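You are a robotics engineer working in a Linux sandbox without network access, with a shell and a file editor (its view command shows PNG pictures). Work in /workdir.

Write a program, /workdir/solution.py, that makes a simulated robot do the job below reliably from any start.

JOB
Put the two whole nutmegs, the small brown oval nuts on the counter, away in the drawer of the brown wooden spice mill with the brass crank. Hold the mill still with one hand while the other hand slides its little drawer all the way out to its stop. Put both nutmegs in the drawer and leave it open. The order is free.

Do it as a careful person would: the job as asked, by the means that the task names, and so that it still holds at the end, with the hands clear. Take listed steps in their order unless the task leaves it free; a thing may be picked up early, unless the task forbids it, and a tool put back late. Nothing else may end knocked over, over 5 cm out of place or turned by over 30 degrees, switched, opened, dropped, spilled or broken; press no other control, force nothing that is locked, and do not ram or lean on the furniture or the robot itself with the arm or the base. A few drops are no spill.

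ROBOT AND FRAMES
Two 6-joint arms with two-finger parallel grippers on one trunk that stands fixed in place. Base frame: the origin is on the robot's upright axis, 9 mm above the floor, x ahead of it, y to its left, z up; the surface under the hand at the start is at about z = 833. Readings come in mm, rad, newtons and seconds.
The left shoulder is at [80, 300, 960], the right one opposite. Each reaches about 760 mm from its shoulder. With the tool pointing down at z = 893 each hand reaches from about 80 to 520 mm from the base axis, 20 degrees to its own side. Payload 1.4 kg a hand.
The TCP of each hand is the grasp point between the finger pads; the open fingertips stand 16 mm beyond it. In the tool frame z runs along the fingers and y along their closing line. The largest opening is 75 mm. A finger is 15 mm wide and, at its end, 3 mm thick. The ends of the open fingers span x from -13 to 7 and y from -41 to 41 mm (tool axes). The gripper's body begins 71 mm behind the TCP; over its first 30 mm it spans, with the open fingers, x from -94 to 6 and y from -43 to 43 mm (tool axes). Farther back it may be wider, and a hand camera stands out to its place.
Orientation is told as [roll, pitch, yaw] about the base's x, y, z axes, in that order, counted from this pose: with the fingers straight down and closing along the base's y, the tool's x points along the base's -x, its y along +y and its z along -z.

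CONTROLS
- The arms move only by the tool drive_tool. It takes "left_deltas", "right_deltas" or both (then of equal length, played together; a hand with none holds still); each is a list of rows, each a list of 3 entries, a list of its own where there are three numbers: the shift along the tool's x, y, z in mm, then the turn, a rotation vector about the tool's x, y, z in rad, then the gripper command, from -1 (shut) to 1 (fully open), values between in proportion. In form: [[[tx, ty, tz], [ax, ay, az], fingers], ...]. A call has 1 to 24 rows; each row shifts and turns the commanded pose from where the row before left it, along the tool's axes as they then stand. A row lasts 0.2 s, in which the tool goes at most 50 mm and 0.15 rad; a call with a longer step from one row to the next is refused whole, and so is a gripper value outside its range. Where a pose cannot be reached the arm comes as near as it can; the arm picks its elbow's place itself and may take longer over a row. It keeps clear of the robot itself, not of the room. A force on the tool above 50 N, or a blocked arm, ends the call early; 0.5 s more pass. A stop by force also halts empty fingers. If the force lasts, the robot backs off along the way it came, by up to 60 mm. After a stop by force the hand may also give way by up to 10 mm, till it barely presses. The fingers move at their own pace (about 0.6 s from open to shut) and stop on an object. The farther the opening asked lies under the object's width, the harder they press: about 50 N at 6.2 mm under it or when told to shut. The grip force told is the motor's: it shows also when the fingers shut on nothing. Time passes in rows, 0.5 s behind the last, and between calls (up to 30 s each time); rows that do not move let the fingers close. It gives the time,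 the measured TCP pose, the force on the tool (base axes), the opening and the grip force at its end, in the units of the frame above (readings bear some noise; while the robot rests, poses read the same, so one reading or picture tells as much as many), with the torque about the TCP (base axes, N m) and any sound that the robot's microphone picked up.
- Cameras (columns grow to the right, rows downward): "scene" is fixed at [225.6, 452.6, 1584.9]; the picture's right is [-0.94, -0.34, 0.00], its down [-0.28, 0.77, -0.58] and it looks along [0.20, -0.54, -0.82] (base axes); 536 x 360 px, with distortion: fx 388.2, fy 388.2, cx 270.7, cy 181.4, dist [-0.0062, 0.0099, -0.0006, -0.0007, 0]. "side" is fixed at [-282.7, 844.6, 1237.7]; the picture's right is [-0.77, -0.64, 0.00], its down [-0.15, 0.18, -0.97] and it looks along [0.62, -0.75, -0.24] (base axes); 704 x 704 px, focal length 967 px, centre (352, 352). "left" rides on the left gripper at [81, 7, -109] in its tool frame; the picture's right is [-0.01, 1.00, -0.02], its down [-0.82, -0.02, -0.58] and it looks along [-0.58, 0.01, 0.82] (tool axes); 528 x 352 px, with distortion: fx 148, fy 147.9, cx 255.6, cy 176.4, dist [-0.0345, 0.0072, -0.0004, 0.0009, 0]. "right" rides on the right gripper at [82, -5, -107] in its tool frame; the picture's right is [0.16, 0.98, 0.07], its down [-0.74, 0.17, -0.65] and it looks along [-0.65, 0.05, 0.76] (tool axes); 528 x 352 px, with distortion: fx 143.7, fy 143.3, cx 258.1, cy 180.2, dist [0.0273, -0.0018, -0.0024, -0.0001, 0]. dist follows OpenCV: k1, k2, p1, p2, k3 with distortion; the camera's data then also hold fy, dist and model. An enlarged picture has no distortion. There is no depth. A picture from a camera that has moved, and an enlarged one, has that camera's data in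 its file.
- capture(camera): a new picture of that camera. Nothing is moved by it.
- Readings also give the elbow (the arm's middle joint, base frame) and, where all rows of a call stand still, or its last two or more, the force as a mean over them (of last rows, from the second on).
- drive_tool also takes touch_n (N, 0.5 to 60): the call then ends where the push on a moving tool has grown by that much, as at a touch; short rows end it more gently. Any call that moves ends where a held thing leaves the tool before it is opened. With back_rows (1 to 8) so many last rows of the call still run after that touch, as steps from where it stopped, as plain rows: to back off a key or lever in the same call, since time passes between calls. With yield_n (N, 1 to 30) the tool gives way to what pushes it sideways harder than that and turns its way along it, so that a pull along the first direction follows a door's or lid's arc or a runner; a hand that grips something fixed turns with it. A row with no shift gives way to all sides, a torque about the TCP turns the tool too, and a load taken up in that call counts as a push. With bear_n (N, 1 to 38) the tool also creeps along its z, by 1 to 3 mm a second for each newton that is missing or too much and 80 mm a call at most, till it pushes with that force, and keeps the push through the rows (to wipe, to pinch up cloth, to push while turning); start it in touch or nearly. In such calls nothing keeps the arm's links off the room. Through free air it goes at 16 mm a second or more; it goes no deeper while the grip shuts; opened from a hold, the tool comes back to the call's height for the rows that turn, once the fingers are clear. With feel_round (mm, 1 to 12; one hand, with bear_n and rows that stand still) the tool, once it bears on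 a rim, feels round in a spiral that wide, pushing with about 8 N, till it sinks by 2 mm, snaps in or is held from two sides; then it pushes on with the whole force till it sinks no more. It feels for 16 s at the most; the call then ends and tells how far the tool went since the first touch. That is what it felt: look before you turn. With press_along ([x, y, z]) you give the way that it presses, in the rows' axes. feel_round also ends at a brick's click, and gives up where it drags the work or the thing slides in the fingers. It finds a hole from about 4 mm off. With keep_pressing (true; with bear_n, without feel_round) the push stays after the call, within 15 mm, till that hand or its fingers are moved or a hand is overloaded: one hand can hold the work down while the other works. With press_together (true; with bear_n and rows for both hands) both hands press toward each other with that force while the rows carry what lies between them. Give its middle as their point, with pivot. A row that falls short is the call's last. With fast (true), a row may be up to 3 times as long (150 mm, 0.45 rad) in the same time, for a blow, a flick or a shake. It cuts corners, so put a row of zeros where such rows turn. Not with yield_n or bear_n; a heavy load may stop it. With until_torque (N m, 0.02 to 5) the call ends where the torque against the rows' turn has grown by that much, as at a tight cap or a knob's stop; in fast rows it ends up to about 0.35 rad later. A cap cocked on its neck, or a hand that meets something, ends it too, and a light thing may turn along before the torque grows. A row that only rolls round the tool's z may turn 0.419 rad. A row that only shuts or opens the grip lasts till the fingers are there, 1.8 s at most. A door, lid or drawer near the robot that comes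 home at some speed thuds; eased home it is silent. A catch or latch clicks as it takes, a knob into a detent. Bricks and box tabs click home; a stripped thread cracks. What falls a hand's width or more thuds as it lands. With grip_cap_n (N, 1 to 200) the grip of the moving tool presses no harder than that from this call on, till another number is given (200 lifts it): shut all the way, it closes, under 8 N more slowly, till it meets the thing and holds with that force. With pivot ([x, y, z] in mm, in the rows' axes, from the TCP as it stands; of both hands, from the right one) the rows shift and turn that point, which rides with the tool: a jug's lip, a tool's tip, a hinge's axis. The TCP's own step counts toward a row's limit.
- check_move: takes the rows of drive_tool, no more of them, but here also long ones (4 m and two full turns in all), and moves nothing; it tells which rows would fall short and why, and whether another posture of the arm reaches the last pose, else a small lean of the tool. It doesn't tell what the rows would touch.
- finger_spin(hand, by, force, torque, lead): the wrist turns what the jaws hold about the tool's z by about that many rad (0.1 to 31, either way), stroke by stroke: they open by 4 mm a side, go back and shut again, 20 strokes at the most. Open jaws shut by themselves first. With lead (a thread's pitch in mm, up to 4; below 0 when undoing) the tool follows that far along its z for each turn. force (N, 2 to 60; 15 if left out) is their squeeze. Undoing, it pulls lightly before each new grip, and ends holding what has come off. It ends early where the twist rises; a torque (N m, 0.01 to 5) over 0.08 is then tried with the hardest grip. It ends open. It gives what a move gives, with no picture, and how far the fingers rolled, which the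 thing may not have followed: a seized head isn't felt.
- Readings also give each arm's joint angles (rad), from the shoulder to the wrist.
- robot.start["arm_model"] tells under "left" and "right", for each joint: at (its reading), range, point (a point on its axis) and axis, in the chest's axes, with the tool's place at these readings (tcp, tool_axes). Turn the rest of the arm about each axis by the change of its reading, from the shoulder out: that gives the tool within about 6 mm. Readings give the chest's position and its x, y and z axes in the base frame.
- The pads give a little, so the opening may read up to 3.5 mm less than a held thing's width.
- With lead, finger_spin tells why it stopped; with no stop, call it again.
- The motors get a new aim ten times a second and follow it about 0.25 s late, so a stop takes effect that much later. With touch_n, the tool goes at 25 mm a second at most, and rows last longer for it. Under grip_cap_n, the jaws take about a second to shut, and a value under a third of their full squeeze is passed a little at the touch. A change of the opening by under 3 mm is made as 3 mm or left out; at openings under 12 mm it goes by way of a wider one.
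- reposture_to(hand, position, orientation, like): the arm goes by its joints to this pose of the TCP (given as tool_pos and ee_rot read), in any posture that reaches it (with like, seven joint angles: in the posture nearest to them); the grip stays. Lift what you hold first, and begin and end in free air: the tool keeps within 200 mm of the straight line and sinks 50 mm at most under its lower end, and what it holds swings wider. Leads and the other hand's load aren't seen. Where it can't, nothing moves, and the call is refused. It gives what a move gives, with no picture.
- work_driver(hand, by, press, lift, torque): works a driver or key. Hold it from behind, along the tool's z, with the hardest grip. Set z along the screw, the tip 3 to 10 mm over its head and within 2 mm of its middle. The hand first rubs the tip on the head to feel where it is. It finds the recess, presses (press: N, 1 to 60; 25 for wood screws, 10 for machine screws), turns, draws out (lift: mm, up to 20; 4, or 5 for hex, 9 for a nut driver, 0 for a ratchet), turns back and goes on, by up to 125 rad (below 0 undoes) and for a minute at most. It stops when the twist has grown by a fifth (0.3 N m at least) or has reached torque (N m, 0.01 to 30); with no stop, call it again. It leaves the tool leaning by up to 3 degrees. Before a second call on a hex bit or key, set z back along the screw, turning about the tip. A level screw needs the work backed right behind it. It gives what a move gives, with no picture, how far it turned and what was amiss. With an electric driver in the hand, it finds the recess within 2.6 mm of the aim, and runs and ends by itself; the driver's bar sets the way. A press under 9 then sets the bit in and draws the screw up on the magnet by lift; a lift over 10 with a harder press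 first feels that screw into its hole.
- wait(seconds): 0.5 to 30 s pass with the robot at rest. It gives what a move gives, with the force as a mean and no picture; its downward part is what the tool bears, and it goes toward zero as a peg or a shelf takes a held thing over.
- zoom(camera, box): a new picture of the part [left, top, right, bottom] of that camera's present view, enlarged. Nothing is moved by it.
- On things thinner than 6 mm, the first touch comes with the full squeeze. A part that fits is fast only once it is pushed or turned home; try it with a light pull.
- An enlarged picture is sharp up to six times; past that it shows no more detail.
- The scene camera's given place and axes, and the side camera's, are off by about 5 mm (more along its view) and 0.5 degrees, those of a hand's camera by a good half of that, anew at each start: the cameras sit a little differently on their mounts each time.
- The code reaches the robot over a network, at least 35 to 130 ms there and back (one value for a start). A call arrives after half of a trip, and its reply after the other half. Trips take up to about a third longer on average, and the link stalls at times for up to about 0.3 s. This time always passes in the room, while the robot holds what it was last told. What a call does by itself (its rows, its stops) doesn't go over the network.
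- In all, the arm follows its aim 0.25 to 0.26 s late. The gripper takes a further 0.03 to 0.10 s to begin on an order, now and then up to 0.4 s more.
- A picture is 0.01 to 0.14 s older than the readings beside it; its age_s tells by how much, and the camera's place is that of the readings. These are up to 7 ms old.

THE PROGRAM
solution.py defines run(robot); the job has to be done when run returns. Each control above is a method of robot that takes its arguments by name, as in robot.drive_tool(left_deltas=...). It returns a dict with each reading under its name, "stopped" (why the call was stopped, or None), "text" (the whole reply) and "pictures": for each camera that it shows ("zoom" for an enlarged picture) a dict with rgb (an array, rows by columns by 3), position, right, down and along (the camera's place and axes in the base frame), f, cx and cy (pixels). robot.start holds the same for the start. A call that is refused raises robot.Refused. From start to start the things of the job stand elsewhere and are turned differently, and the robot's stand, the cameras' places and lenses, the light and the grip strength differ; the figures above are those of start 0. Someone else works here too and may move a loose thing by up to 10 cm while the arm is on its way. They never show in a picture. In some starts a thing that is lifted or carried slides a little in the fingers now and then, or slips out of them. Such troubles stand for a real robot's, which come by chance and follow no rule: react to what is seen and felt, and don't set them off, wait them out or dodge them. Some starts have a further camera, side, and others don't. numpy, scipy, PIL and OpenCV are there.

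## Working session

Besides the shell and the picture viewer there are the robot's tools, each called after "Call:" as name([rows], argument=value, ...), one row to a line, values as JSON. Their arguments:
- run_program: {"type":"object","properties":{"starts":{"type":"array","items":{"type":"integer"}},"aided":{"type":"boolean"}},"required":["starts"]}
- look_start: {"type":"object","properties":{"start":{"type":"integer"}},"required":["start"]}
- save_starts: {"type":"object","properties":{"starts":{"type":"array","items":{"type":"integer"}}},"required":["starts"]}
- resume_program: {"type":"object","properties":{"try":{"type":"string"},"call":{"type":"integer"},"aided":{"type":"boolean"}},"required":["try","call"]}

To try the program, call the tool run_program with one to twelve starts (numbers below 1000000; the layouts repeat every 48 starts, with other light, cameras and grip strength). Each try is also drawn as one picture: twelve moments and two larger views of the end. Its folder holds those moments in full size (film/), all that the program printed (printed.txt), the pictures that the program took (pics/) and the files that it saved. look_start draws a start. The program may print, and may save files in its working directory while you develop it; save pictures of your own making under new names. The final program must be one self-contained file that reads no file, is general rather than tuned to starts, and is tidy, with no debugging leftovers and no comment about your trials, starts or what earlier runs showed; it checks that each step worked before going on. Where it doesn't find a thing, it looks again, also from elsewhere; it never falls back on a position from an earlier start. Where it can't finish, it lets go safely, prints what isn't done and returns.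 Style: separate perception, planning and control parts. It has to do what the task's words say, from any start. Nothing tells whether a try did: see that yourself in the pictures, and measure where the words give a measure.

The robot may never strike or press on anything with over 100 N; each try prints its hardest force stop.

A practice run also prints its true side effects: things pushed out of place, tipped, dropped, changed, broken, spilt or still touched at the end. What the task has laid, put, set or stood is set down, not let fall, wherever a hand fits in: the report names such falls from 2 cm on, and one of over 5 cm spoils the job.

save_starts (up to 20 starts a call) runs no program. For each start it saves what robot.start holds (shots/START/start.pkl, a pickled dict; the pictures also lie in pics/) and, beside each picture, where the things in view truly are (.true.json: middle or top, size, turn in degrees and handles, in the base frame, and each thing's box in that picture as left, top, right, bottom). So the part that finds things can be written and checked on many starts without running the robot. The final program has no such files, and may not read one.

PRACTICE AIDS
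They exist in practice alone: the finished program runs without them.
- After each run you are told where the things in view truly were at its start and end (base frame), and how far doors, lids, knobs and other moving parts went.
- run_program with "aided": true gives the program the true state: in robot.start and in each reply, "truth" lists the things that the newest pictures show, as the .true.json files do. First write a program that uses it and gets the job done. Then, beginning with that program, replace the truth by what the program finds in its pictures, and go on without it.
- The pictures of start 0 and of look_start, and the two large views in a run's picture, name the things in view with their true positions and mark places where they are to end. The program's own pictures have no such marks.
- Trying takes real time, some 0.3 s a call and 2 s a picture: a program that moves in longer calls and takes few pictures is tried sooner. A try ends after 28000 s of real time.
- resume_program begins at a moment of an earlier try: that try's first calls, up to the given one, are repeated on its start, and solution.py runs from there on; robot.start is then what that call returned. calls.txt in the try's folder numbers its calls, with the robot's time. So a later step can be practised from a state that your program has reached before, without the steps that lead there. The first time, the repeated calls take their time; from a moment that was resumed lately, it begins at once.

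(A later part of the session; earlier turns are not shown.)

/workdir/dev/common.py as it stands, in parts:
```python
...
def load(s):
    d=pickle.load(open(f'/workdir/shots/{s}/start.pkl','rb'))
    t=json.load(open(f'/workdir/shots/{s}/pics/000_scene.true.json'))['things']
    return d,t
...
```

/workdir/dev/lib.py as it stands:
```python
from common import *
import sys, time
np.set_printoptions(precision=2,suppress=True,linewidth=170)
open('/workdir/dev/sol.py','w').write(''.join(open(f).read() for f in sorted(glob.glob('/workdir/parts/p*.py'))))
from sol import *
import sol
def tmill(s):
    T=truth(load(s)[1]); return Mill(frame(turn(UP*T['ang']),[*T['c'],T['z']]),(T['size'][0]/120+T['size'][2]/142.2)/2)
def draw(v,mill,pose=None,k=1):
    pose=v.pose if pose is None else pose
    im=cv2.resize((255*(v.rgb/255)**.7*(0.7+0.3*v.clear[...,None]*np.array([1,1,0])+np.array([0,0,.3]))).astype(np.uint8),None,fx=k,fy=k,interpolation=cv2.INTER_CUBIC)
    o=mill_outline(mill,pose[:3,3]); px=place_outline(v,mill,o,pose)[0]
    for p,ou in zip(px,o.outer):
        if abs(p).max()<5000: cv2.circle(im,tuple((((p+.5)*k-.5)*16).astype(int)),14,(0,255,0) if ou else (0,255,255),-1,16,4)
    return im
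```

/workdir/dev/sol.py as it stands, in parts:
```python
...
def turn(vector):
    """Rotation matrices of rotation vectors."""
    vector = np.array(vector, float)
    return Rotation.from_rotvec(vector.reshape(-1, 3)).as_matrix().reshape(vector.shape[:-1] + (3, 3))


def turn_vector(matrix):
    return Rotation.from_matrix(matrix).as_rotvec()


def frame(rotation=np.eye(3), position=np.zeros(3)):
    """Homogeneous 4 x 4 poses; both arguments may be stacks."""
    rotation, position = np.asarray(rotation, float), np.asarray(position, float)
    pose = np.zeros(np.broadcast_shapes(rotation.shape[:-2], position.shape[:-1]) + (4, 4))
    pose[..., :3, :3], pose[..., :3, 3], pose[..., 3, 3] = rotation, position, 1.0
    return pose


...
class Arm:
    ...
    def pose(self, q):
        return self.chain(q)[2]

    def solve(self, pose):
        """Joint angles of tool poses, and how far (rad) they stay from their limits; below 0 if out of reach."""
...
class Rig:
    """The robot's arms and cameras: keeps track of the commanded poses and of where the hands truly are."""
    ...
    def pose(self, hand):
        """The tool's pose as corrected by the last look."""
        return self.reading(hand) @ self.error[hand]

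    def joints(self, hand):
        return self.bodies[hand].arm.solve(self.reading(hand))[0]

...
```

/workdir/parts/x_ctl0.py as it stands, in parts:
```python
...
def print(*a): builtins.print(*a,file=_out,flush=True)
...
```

View /workdir/pics/z.png

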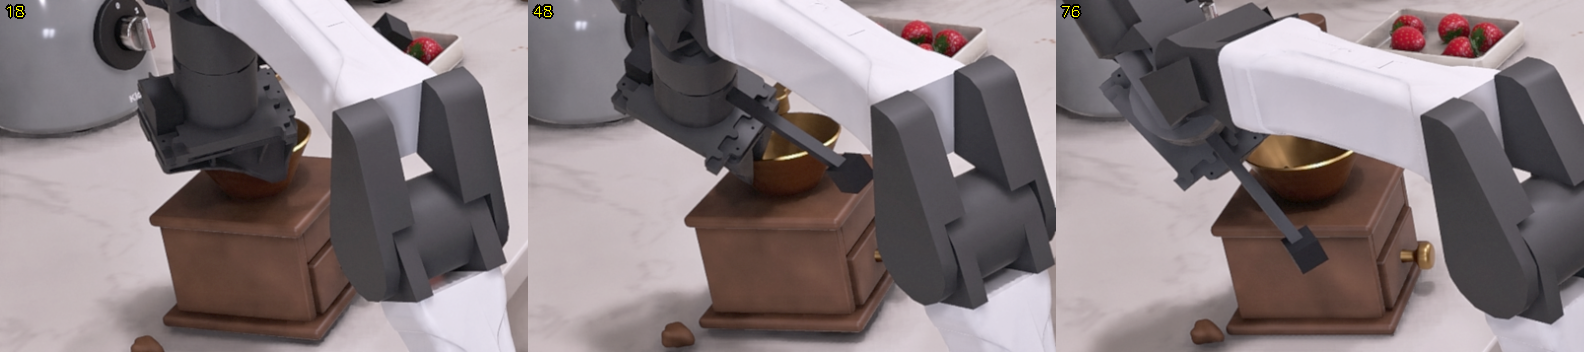

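```bash
cd /workdir/dev
cat > a.py <<'E'
from lib import *
rows=[]
for run,h in (('008_start14','left'),('007_start2','right'),('007_start2','left')):
    L=pickle.load(open(f'../runs/{run}/log.pkl','rb'))
    class RB: start=L[0][2]
    rig=Rig(RB); A=rig.bodies[h].arm; aim=rig.aim[h]
    for i,(n,kw,R) in enumerate(L):
        if n=='drive_tool' and h+'_deltas' in kw:
            rig.state=R
            for r in kw[h+'_deltas']: aim=aim@frame(turn(r[1]),r[0])
            q=rig.joints(h); dq=A.solve(aim)[0]-q; T=A.pose(q); P=A.pose(q+1e-4*np.eye(6))
            J=np.c_[(P[:,:3,3]-T[:3,3])/1000,turn_vector(P[:,:3,:3]@T[:3,:3].T)]/1e-4
            tau=-J@np.r_[R[h+'_contact_force'],R[h+'_moment']]
            rows.append((run+h,dq,tau))
            if run[:3]=='008' and 10<i<30: print(i,np.degrees(dq),tau)
for k in set(r[0] for r in rows):
    dq=np.array([r[1] for r in rows if r[0]==k]); tau=np.array([r[2] for r in rows if r[0]==k])
    print(k,[np.polyfit(dq[:,j],tau[:,j],1)[0].round(1).item() for j in range(6)],[np.corrcoef(dq[:,j],tau[:,j])[0,1].round(2).item() for j in range(6)],np.degrees(dq.std(0)))
E
python3 a.py
```

```text
12 [-0.13 -0.2   0.6   0.47  0.09 -1.12] [-0.28  0.41  0.71  0.39 -0.05 -0.14]
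14 [ 0.09 -1.29 -1.04  0.45  1.04 -0.04] [-0.01 -3.27 -3.05 -1.31  0.25 -0.25]
15 [ 0.21 -2.71 -1.61 -0.36  2.06  0.25] [ 0.2  -2.24 -0.44  1.21  0.09  0.22]
16 [ 0.26 -3.63 -2.24 -2.19  3.03 -0.55] [ 0.17 -4.56 -3.35 -0.88  0.44 -0.15]
19 [ 0.13 -3.62 -2.59 -3.7   3.   -1.35] [ 0.14 -5.4  -3.94 -1.29  0.46 -0.31]
20 [ 0.07 -4.43 -1.96 -5.73  3.19 -1.41] [-0.05 -5.83 -4.49 -1.78  0.61 -0.39]
24 [-0.19 -3.45 -1.92 -7.39  3.09 -0.93] [-1.09 -2.11 -0.41  0.85  0.64  0.23]
26 [-0.17  0.37  1.16 -3.79  2.42 -0.58] [-0.52  1.5   2.21  0.38  0.16  0.04]
28 [-0.13  0.13 -0.07 -0.05  0.22  0.09] [-0.08 -1.37 -1.54 -1.27  0.18 -0.15]
008_start14left [77.8, 59.3, 78.2, 2.8, 9.4, 7.9] [0.78, 0.79, 0.74, 0.11, 0.69, 0.64] [0.35 1.41 1.07 2.55 1.14 0.87]
007_start2left [37.7, -3.3, 106.3, 26.3, 2.8, -0.9] [0.35, -0.07, 0.88, 0.48, 0.09, -0.1] [0.29 0.55 0.53 0.68 0.51 0.48]
007_start2right [66.6, 67.5, 73.4, -12.3, 8.9, 6.6] [0.36, 0.68, 0.7, -0.23, 0.77, 0.4] [0.22 0.77 0.89 0.91 2.16 0.59]
```

```bash
cd /workdir && ls -la . parts dev && wc -l parts/* dev/*
```

```text
.:
total 76
drwxr-xr-x  8 agent agent  4096 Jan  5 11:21 .
drwxr-xr-x 22 root  root   4096 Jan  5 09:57 ..
drwxr-xr-x  2 agent agent  4096 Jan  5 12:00 dev
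drwxr-xr-x  2 agent agent  4096 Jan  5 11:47 parts
drwxr-xr-x  2 agent agent  4096 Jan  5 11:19 pics
drwxr-xr-x 10 agent agent  4096 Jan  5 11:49 runs
drwxr-xr-x 58 agent agent  4096 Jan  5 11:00 shots
-rw-r--r--  1 agent agent 37869 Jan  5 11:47 solution.py
drwxr-xr-x  3 agent agent  4096 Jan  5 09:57 start0

dev:
total 68
drwxr-xr-x 2 agent agent  4096 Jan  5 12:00 .
drwxr-xr-x 8 agent agent  4096 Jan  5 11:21 ..
-rw-r--r-- 1 agent agent  1082 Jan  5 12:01 a.py
-rw-r--r-- 1 agent agent  3455 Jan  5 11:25 calib.py
-rw-r--r-- 1 agent agent  1208 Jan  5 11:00 common.py
-rw-r--r-- 1 agent agent  3447 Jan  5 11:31 feas.py
-rw-r--r-- 1 agent agent   864 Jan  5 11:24 lib.py
-rw-r--r-- 1 agent agent     0 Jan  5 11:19 out.txt
-rw-r--r-- 1 agent agent   153 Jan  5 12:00 show.sh
-rw-r--r-- 1 agent agent 32307 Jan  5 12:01 sol.py
-rw-r--r-- 1 agent agent   525 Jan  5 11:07 t_kin.py

parts:
total 76
drwxr-xr-x 2 agent agent  4096 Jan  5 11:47 .
drwxr-xr-x 8 agent agent  4096 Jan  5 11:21 ..
-rw-r--r-- 1 agent agent   947 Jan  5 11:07 e1.py
-rw-r--r-- 1 agent agent  2429 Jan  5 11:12 e2.py
-rw-r--r-- 1 agent agent  4395 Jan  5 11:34 e3.py
-rw-r--r-- 1 agent agent  3938 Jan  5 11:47 e4.py
-rw-r--r-- 1 agent agent  3031 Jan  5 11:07 p0_head.py
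-rw-r--r-- 1 agent agent  4065 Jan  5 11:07 p1_kin.py
-rw-r--r-- 1 agent agent  6530 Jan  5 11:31 p2_shapes.py
-rw-r--r-- 1 agent agent 11668 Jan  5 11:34 p3_view.py
-rw-r--r-- 1 agent agent  1896 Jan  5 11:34 p6_path.py
-rw-r--r-- 1 agent agent  5117 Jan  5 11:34 p8_rig.py
-rw-r--r-- 1 agent agent  2795 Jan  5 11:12 x_ctl0.py
-rw-r--r-- 1 agent agent  1624 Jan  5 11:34 x_dbg.py
   22 parts/e1.py
   52 parts/e2.py
   75 parts/e3.py
   60 parts/e4.py
   97 parts/p0_head.py
   76 parts/p1_kin.py
  141 parts/p2_shapes.py
  216 parts/p3_view.py
   47 parts/p6_path.py
  106 parts/p8_rig.py
   57 parts/x_ctl0.py
   26 parts/x_dbg.py
   18 dev/a.py
   60 dev/calib.py
   23 dev/common.py
   62 dev/feas.py
   15 dev/lib.py
    0 dev/out.txt
    1 dev/show.sh
  683 dev/sol.py
   10 dev/t_kin.py
 1847 total
```

```bash
cd /workdir && cat parts/p0_head.py parts/p1_kin.py parts/p2_shapes.py
```

```text
"""Put two nutmegs into the drawer of a spice mill, with one hand holding the mill."""
from dataclasses import dataclass, field, replace

import cv2
import numpy as np
from scipy import ndimage
from scipy.optimize import least_squares
from scipy.spatial.transform import Rotation

HANDS = ("left", "right")
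UP = np.array([0.0, 0.0, 1.0])


class Failure(Exception):
    """A step could not be done."""


# ----------------------------------------------------------------------------------------------
# Geometry
# ----------------------------------------------------------------------------------------------

def other(hand):
    return "right" if hand == "left" else "left"


def norm(v):
    return np.linalg.norm(v, axis=-1)


def unit(v):
    v = np.asarray(v, float)
    return v / np.maximum(norm(v), 1e-9)[..., None]


def wrap(angle):
    return (angle + np.pi) % (2 * np.pi) - np.pi


def heading(angle):
    """Level unit vectors at these angles from the x axis."""
    return np.stack([np.cos(angle), np.sin(angle), np.zeros_like(angle, dtype=float)], -1)


def turn(vector):
    """Rotation matrices of rotation vectors."""
    vector = np.array(vector, float)
    return Rotation.from_rotvec(vector.reshape(-1, 3)).as_matrix().reshape(vector.shape[:-1] + (3, 3))


def turn_vector(matrix):
    return Rotation.from_matrix(matrix).as_rotvec()


def frame(rotation=np.eye(3), position=np.zeros(3)):
    """Homogeneous 4 x 4 poses; both arguments may be stacks."""
    rotation, position = np.asarray(rotation, float), np.asarray(position, float)
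    pose = np.zeros(np.broadcast_shapes(rotation.shape[:-2], position.shape[:-1]) + (4, 4))
    pose[..., :3, :3], pose[..., :3, 3], pose[..., 3, 3] = rotation, position, 1.0
    return pose


def inverse(pose):
    back = np.swapaxes(pose[..., :3, :3], -1, -2)
    return frame(back, -np.einsum("...ij,...j->...i", back, pose[..., :3, 3]))


def apply(pose, points):
    """Points given in a pose's own axes, told in the outer frame."""
    points = np.asarray(points, float)
    if points.ndim == 1:
        return pose[..., :3, :3] @ points + pose[..., :3, 3]
    return points @ np.swapaxes(pose[..., :3, :3], -1, -2) + pose[..., None, :3, 3]


def shifted(pose, shift):
    return frame(pose[..., :3, :3], pose[..., :3, 3] + shift)


def tool_frame(position, along, closing):
    """Tool poses with the fingers along one direction that close, as nearly as can be, along another."""
    z = unit(along)
    x = unit(np.cross(closing, z))
    x, z = np.broadcast_arrays(x, z)
    return frame(np.stack([x, np.cross(z, x), z], -1), position)


def between(a, b, shares):
    """Poses on the straight way from a to b."""
    shares = np.asarray(shares, float)[..., None]
    twist = turn_vector(a[:3, :3].T @ b[:3, :3])
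    return frame(a[:3, :3] @ turn(shares * twist), a[:3, 3] + shares * (b[:3, 3] - a[:3, 3]))


def gap(a, b):
    """Distance (mm) and angle (rad) between two poses."""
    return norm(a[:3, 3] - b[:3, 3]), norm(turn_vector(a[:3, :3].T @ b[:3, :3]))


class Arm:
    """Closed-form kinematics of one arm, with its lengths and ranges taken from the robot's model.

    Angles: swing about the upright, shoulder, elbow, wrist pitch, wrist yaw and roll. All are zero
    with the arm stretched straight up.
    """

    JOINTS = [0, 1, 3, 4, 5, 6]

    def __init__(self, model, chest):
        point = np.array(model["point"])[self.JOINTS] + chest
        axis = unit(np.array(model["axis"])[self.JOINTS])
        tool = frame(np.array(model["tool_axes"]).T, np.array(model["tcp"]) + chest)
        side = axis[1]
        ahead = np.cross(side, UP)
        centre = point[5] + axis[5] * ((point[4] - point[5]) @ axis[5])
        links = np.array([point[2] - point[1], point[3] - point[2], centre - point[3]])
        self.base = np.array([point[0][0], point[0][1], point[1][2]])
        self.offset = (point[1] - point[0]) @ ahead
        self.lengths = norm(links)
        self.centre = apply(inverse(tool), centre)
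        pitches = np.arctan2(links @ ahead, links[:, 2])
        across = np.cross(side, unit(links[2]))
        self.sign = np.sign([axis[0][2], 1, 1, 1, axis[4] @ across, axis[5] @ tool[:3, 2]])
        now = np.array([np.arctan2(ahead[1], ahead[0]), pitches[0], wrap(pitches[1] - pitches[0]),
                        wrap(pitches[2] - pitches[1]), -np.arcsin(tool[:3, 2] @ side),
                        np.arctan2(-tool[:3, 1] @ across, tool[:3, 0] @ across)])
        self.zero = now - self.sign * np.array(model["at"])[self.JOINTS]
        ends = self.zero + self.sign * np.array(model["range"])[self.JOINTS].T
        self.low, self.high = ends.min(0), ends.max(0)
        self.low[2] = max(self.low[2], 0.0)

    def chain(self, q):
        """Shoulder, elbow and wrist points, the wrist link's pose and the tool's pose."""
        q = np.asarray(q, float)
        ahead = heading(q[..., 0])
        pitch = np.cumsum(q[..., 1:4], -1)
        points = [self.base + self.offset * ahead]
        for k in range(3):
            link = np.sin(pitch[..., k, None]) * ahead + np.cos(pitch[..., k, None]) * UP
            points.append(points[-1] + self.lengths[k] * link)
        side = heading(q[..., 0] + np.pi / 2)
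        across = np.cross(side, link)
        yaw, roll = q[..., 4, None], q[..., 5, None]
        z = np.cos(yaw) * link - np.sin(yaw) * side
        beside = np.cos(yaw) * side + np.sin(yaw) * link
        x = np.cos(roll) * across + np.sin(roll) * beside
        y = np.cos(roll) * beside - np.sin(roll) * across
        axes = np.stack([x, y, z], -1)
        wrist = frame(np.stack([across, side, link], -1), points[3])
        return np.stack(points[:3], -2), wrist, frame(axes, points[3] - axes @ self.centre)

    def pose(self, q):
        return self.chain(q)[2]

    def solve(self, pose):
        """Joint angles of tool poses, and how far (rad) they stay from their limits; below 0 if out of reach."""
        centre = apply(pose, self.centre) - self.base
        swing = np.arctan2(centre[..., 1], centre[..., 0])
        ahead, side = heading(swing), heading(swing + np.pi / 2)
        x, y, z = (pose[..., :3, k] for k in range(3))
        yaw = -np.arcsin(np.clip(np.sum(z * side, -1), -1, 1))
        pitch = np.arctan2(np.sum(z * ahead, -1), z[..., 2])
        upper, fore, last = self.lengths
        out = norm(centre[..., :2]) - self.offset - last * np.sin(pitch)
        rise = centre[..., 2] - last * np.cos(pitch)
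        bend = (out ** 2 + rise ** 2 - upper ** 2 - fore ** 2) / (2 * upper * fore)
        elbow = np.arccos(np.clip(bend, -1, 1))
        shoulder = np.arctan2(out, rise) - np.arctan2(fore * np.sin(elbow), upper + fore * np.cos(elbow))
        across = np.cos(pitch)[..., None] * ahead - np.sin(pitch)[..., None] * UP
        roll = np.arctan2(-np.sum(y * across, -1), np.sum(x * across, -1))
        q = np.stack([swing, shoulder, elbow, wrap(pitch - shoulder - elbow), yaw, roll], -1)
        slack = np.minimum(q - self.low, self.high - q).min(-1)
        return q, np.where(np.abs(bend) > 1, np.minimum(slack, 1 - np.abs(bend)), slack)


# ----------------------------------------------------------------------------------------------
# Shapes of the mill and of the robot
# ----------------------------------------------------------------------------------------------

@dataclass
class Block:
    """A box with rounded edges."""
    low: tuple
    high: tuple
    edge: float = 1.0

    def corners(self):
        ends = np.array([np.add(self.low, self.edge), np.subtract(self.high, self.edge)])
        return np.array([[x, y, z] for x in ends[:, 0] for y in ends[:, 1] for z in ends[:, 2]])

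    def distance(self, points):
        beyond = np.maximum(np.subtract(self.low, points), np.subtract(points, self.high)) + self.edge
        return norm(np.maximum(beyond, 0)) + np.minimum(beyond.max(-1), 0) - self.edge


@dataclass
class Cone:
    """A cut cone with rounded edges that runs from its foot along one of the axes."""
    foot: tuple
    axis: int
    length: float
    radii: tuple
    edge: float = 1.0

    def corners(self):
        ring = np.roll(heading(np.arange(32) * np.pi / 16), self.axis + 1, -1)
        ends = (self.edge, self.length - self.edge)
        return np.concatenate([self.foot + np.eye(3)[self.axis] * end + (radius - self.edge) * ring
                               for end, radius in zip(ends, self.radii)])

    def distance(self, points):
        local = np.roll(np.subtract(points, self.foot), -self.axis - 1, -1)
        slope = (self.radii[1] - self.radii[0]) / self.length
        radius = self.radii[0] + slope * np.clip(local[..., 2], 0, self.length)
        beyond = np.stack([(norm(local[..., :2]) - radius) / np.hypot(1, slope),
                           np.maximum(-local[..., 2], local[..., 2] - self.length)], -1)
        return norm(np.maximum(beyond, 0)) + np.minimum(beyond.max(-1), 0)


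# The mill at its nominal size, in its own axes: x out along the drawer, z up from its foot.
MILL = {
    "plinth": Block((-60, -60, 0), (60, 60, 9), 3.1),
    "case": Block((-50.7, -50.7, 6), (50.7, 50.7, 82)),
    "lid": Block((-55.4, -55.4, 79), (55.4, 55.4, 88), 3.5),
    "hopper": Cone((0, 0, 88), 2, 37.8, (22.3, 42.3), 0.7),
    "post": Block((-45.4, -2.7, 120), (-40.4, 2.7, 141.3)),
    "bar": Block((-45.4, -2.7, 136.7), (0, 2.7, 141.3)),
    "hub": Cone((0, 0, 144), 2, 12.3, (11, 11), 1.5),
    "crank": Block((-6, 0, 149.4), (6, 65, 155.6), 1.5),
    "handle": Cone((0, 65, 155.6), 2, 34.4, (10.9, 12.8), 2.0),
    "front": Block((49, -41, 10), (55.4, 41, 50.2), 1.5),
    "tray": Block((-32, -37, 11), (50, 37, 46)),
    "stem": Cone((54, 0, 30.3), 0, 15, (4.7, 4.7), 0.5),
    "knob": Cone((68, 0, 30.3), 0, 9.7, (10, 10), 3.0),
}
HOLLOWS = {"hopper": Cone((0, 0, 100), 2, 76, (27, 67)), "tray": Block((-30, -34, 15), (46, 34, 120))}
TRAVEL = 64.3
DRAWER = ("front", "stem", "knob", "tray")
WOOD = ("plinth", "case", "lid", "handle", "front", "tray")


@dataclass(frozen=True)
class Mill:
    """Where the mill stands, how large it is against its nominal size, and how far (nominal mm) its drawer is out."""
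    pose: np.ndarray
    scale: float
    slide: float = 0.0

    def world(self, points):
        return apply(self.pose, self.scale * np.asarray(points, float))

    def local(self, points):
        return (points - self.pose[:3, 3]) @ self.pose[:3, :3] / self.scale

    def shift_of(self, name):
        return np.array([self.slide if name in DRAWER else 0.0, 0.0, 0.0])

    def distance(self, points, skip=()):
        """Distance (mm) of points from the mill; hopper and drawer are hollow."""
        local = self.local(points)
        nearest = Block((-60, -60, 0), (78 + self.slide, 78, 190), 0.0).distance(local)
        close = nearest < 70
        found = np.full(close.sum(), np.inf)
        for name, part in MILL.items():
            if name not in skip:
                within = local[close] - self.shift_of(name)
                solid = part.distance(within)
                found = np.minimum(found, np.maximum(solid, -HOLLOWS[name].distance(within)) if name in HOLLOWS else solid)
        nearest[close] = found
        return nearest * self.scale

    def changed(self, step):
        """Shifted and turned along its own axes, grown, and with the drawer moved."""
        return Mill(self.pose @ frame(turn(step[3:6]), step[:3]), self.scale + step[6], self.slide + step[7])


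def balls(xs, ys, zs, radius):
    return [(x, y, z, radius) for x in np.atleast_1d(xs) for y in np.atleast_1d(ys) for z in np.atleast_1d(zs)]


# Balls (x, y, z, radius) that fill a finger (y from its pad), the rest of the hand, and the wrist link.
FINGER = np.array(balls([-4, 4], 2, 14, 2.0) + balls([-11, -4, 4], 2.5, 6, 2.5) + balls([-19, -8, 3], 3, -3, 3.0)
                  + balls([-28, -13, 2], 4.5, -13, 4.5) + balls([-38, -19, 0], 7.5, -24, 6.0)
                  + balls([-55, -37, -19, -2], 10.5, -37, 8.0) + balls([-84, -64, -44, -24, -4], 13.5, -54, 11.0))
PALM = np.array(balls([-83, -57, -31, -5], [-32, -11, 11, 32], -75, 13.0) + balls(-82, 0, -96, 16.0)
                + balls(-44, 0, [-105, -135, -165], 31.0) + balls([0, 20, 40, 60], 0, -122, 9.0))
WRIST = np.array(balls([-45, -62], 0, 0, 35.0) + balls(-42, 0, -35, 32.0) + balls(0, [-20, 20], [-74, -48], 34.0))


class Body:
    """The shape of one arm with its hand and camera, as balls."""

    def __init__(self, arm, camera):
        self.arm = arm
        self.camera = camera
        self.palm = np.vstack([PALM, [*apply(camera, [0, 0, -12]), 18.0]])

    def hand(self, width):
        """Centres, in the tool's axes, and radii of the hand's balls; the fingers come first."""
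        finger = FINGER + [0, width / 2, 0, 0]
        both = np.vstack([finger, finger * [1, -1, 1, 1], self.palm])
        return both[:, :3], both[:, 3]

    def balls(self, q, width):
        """Centres, in the base frame, and radii of all balls at these joint angles."""
        joints, wrist, tool = self.arm.chain(q)
        shoulder, elbow, end = (joints[..., k, None, :] for k in range(3))
        side = heading(np.asarray(q)[..., 0, None] + np.pi / 2)
        knuckle = elbow + 58 * np.cross(unit(end - elbow), side) + 14 * unit(end - elbow)
        shares = np.linspace(0, 1, 7)[:-1, None]
        centres, radii = self.hand(width)
        return (np.concatenate([apply(tool, centres), apply(wrist, WRIST[:, :3]), knuckle + shares * (end - knuckle),
                                elbow + shares * (shoulder - elbow)], -2),
                np.concatenate([radii, WRIST[:, 3], [52, 44, 38, 36, 36, 36], [52, 42, 40, 40, 40, 40]]))
```

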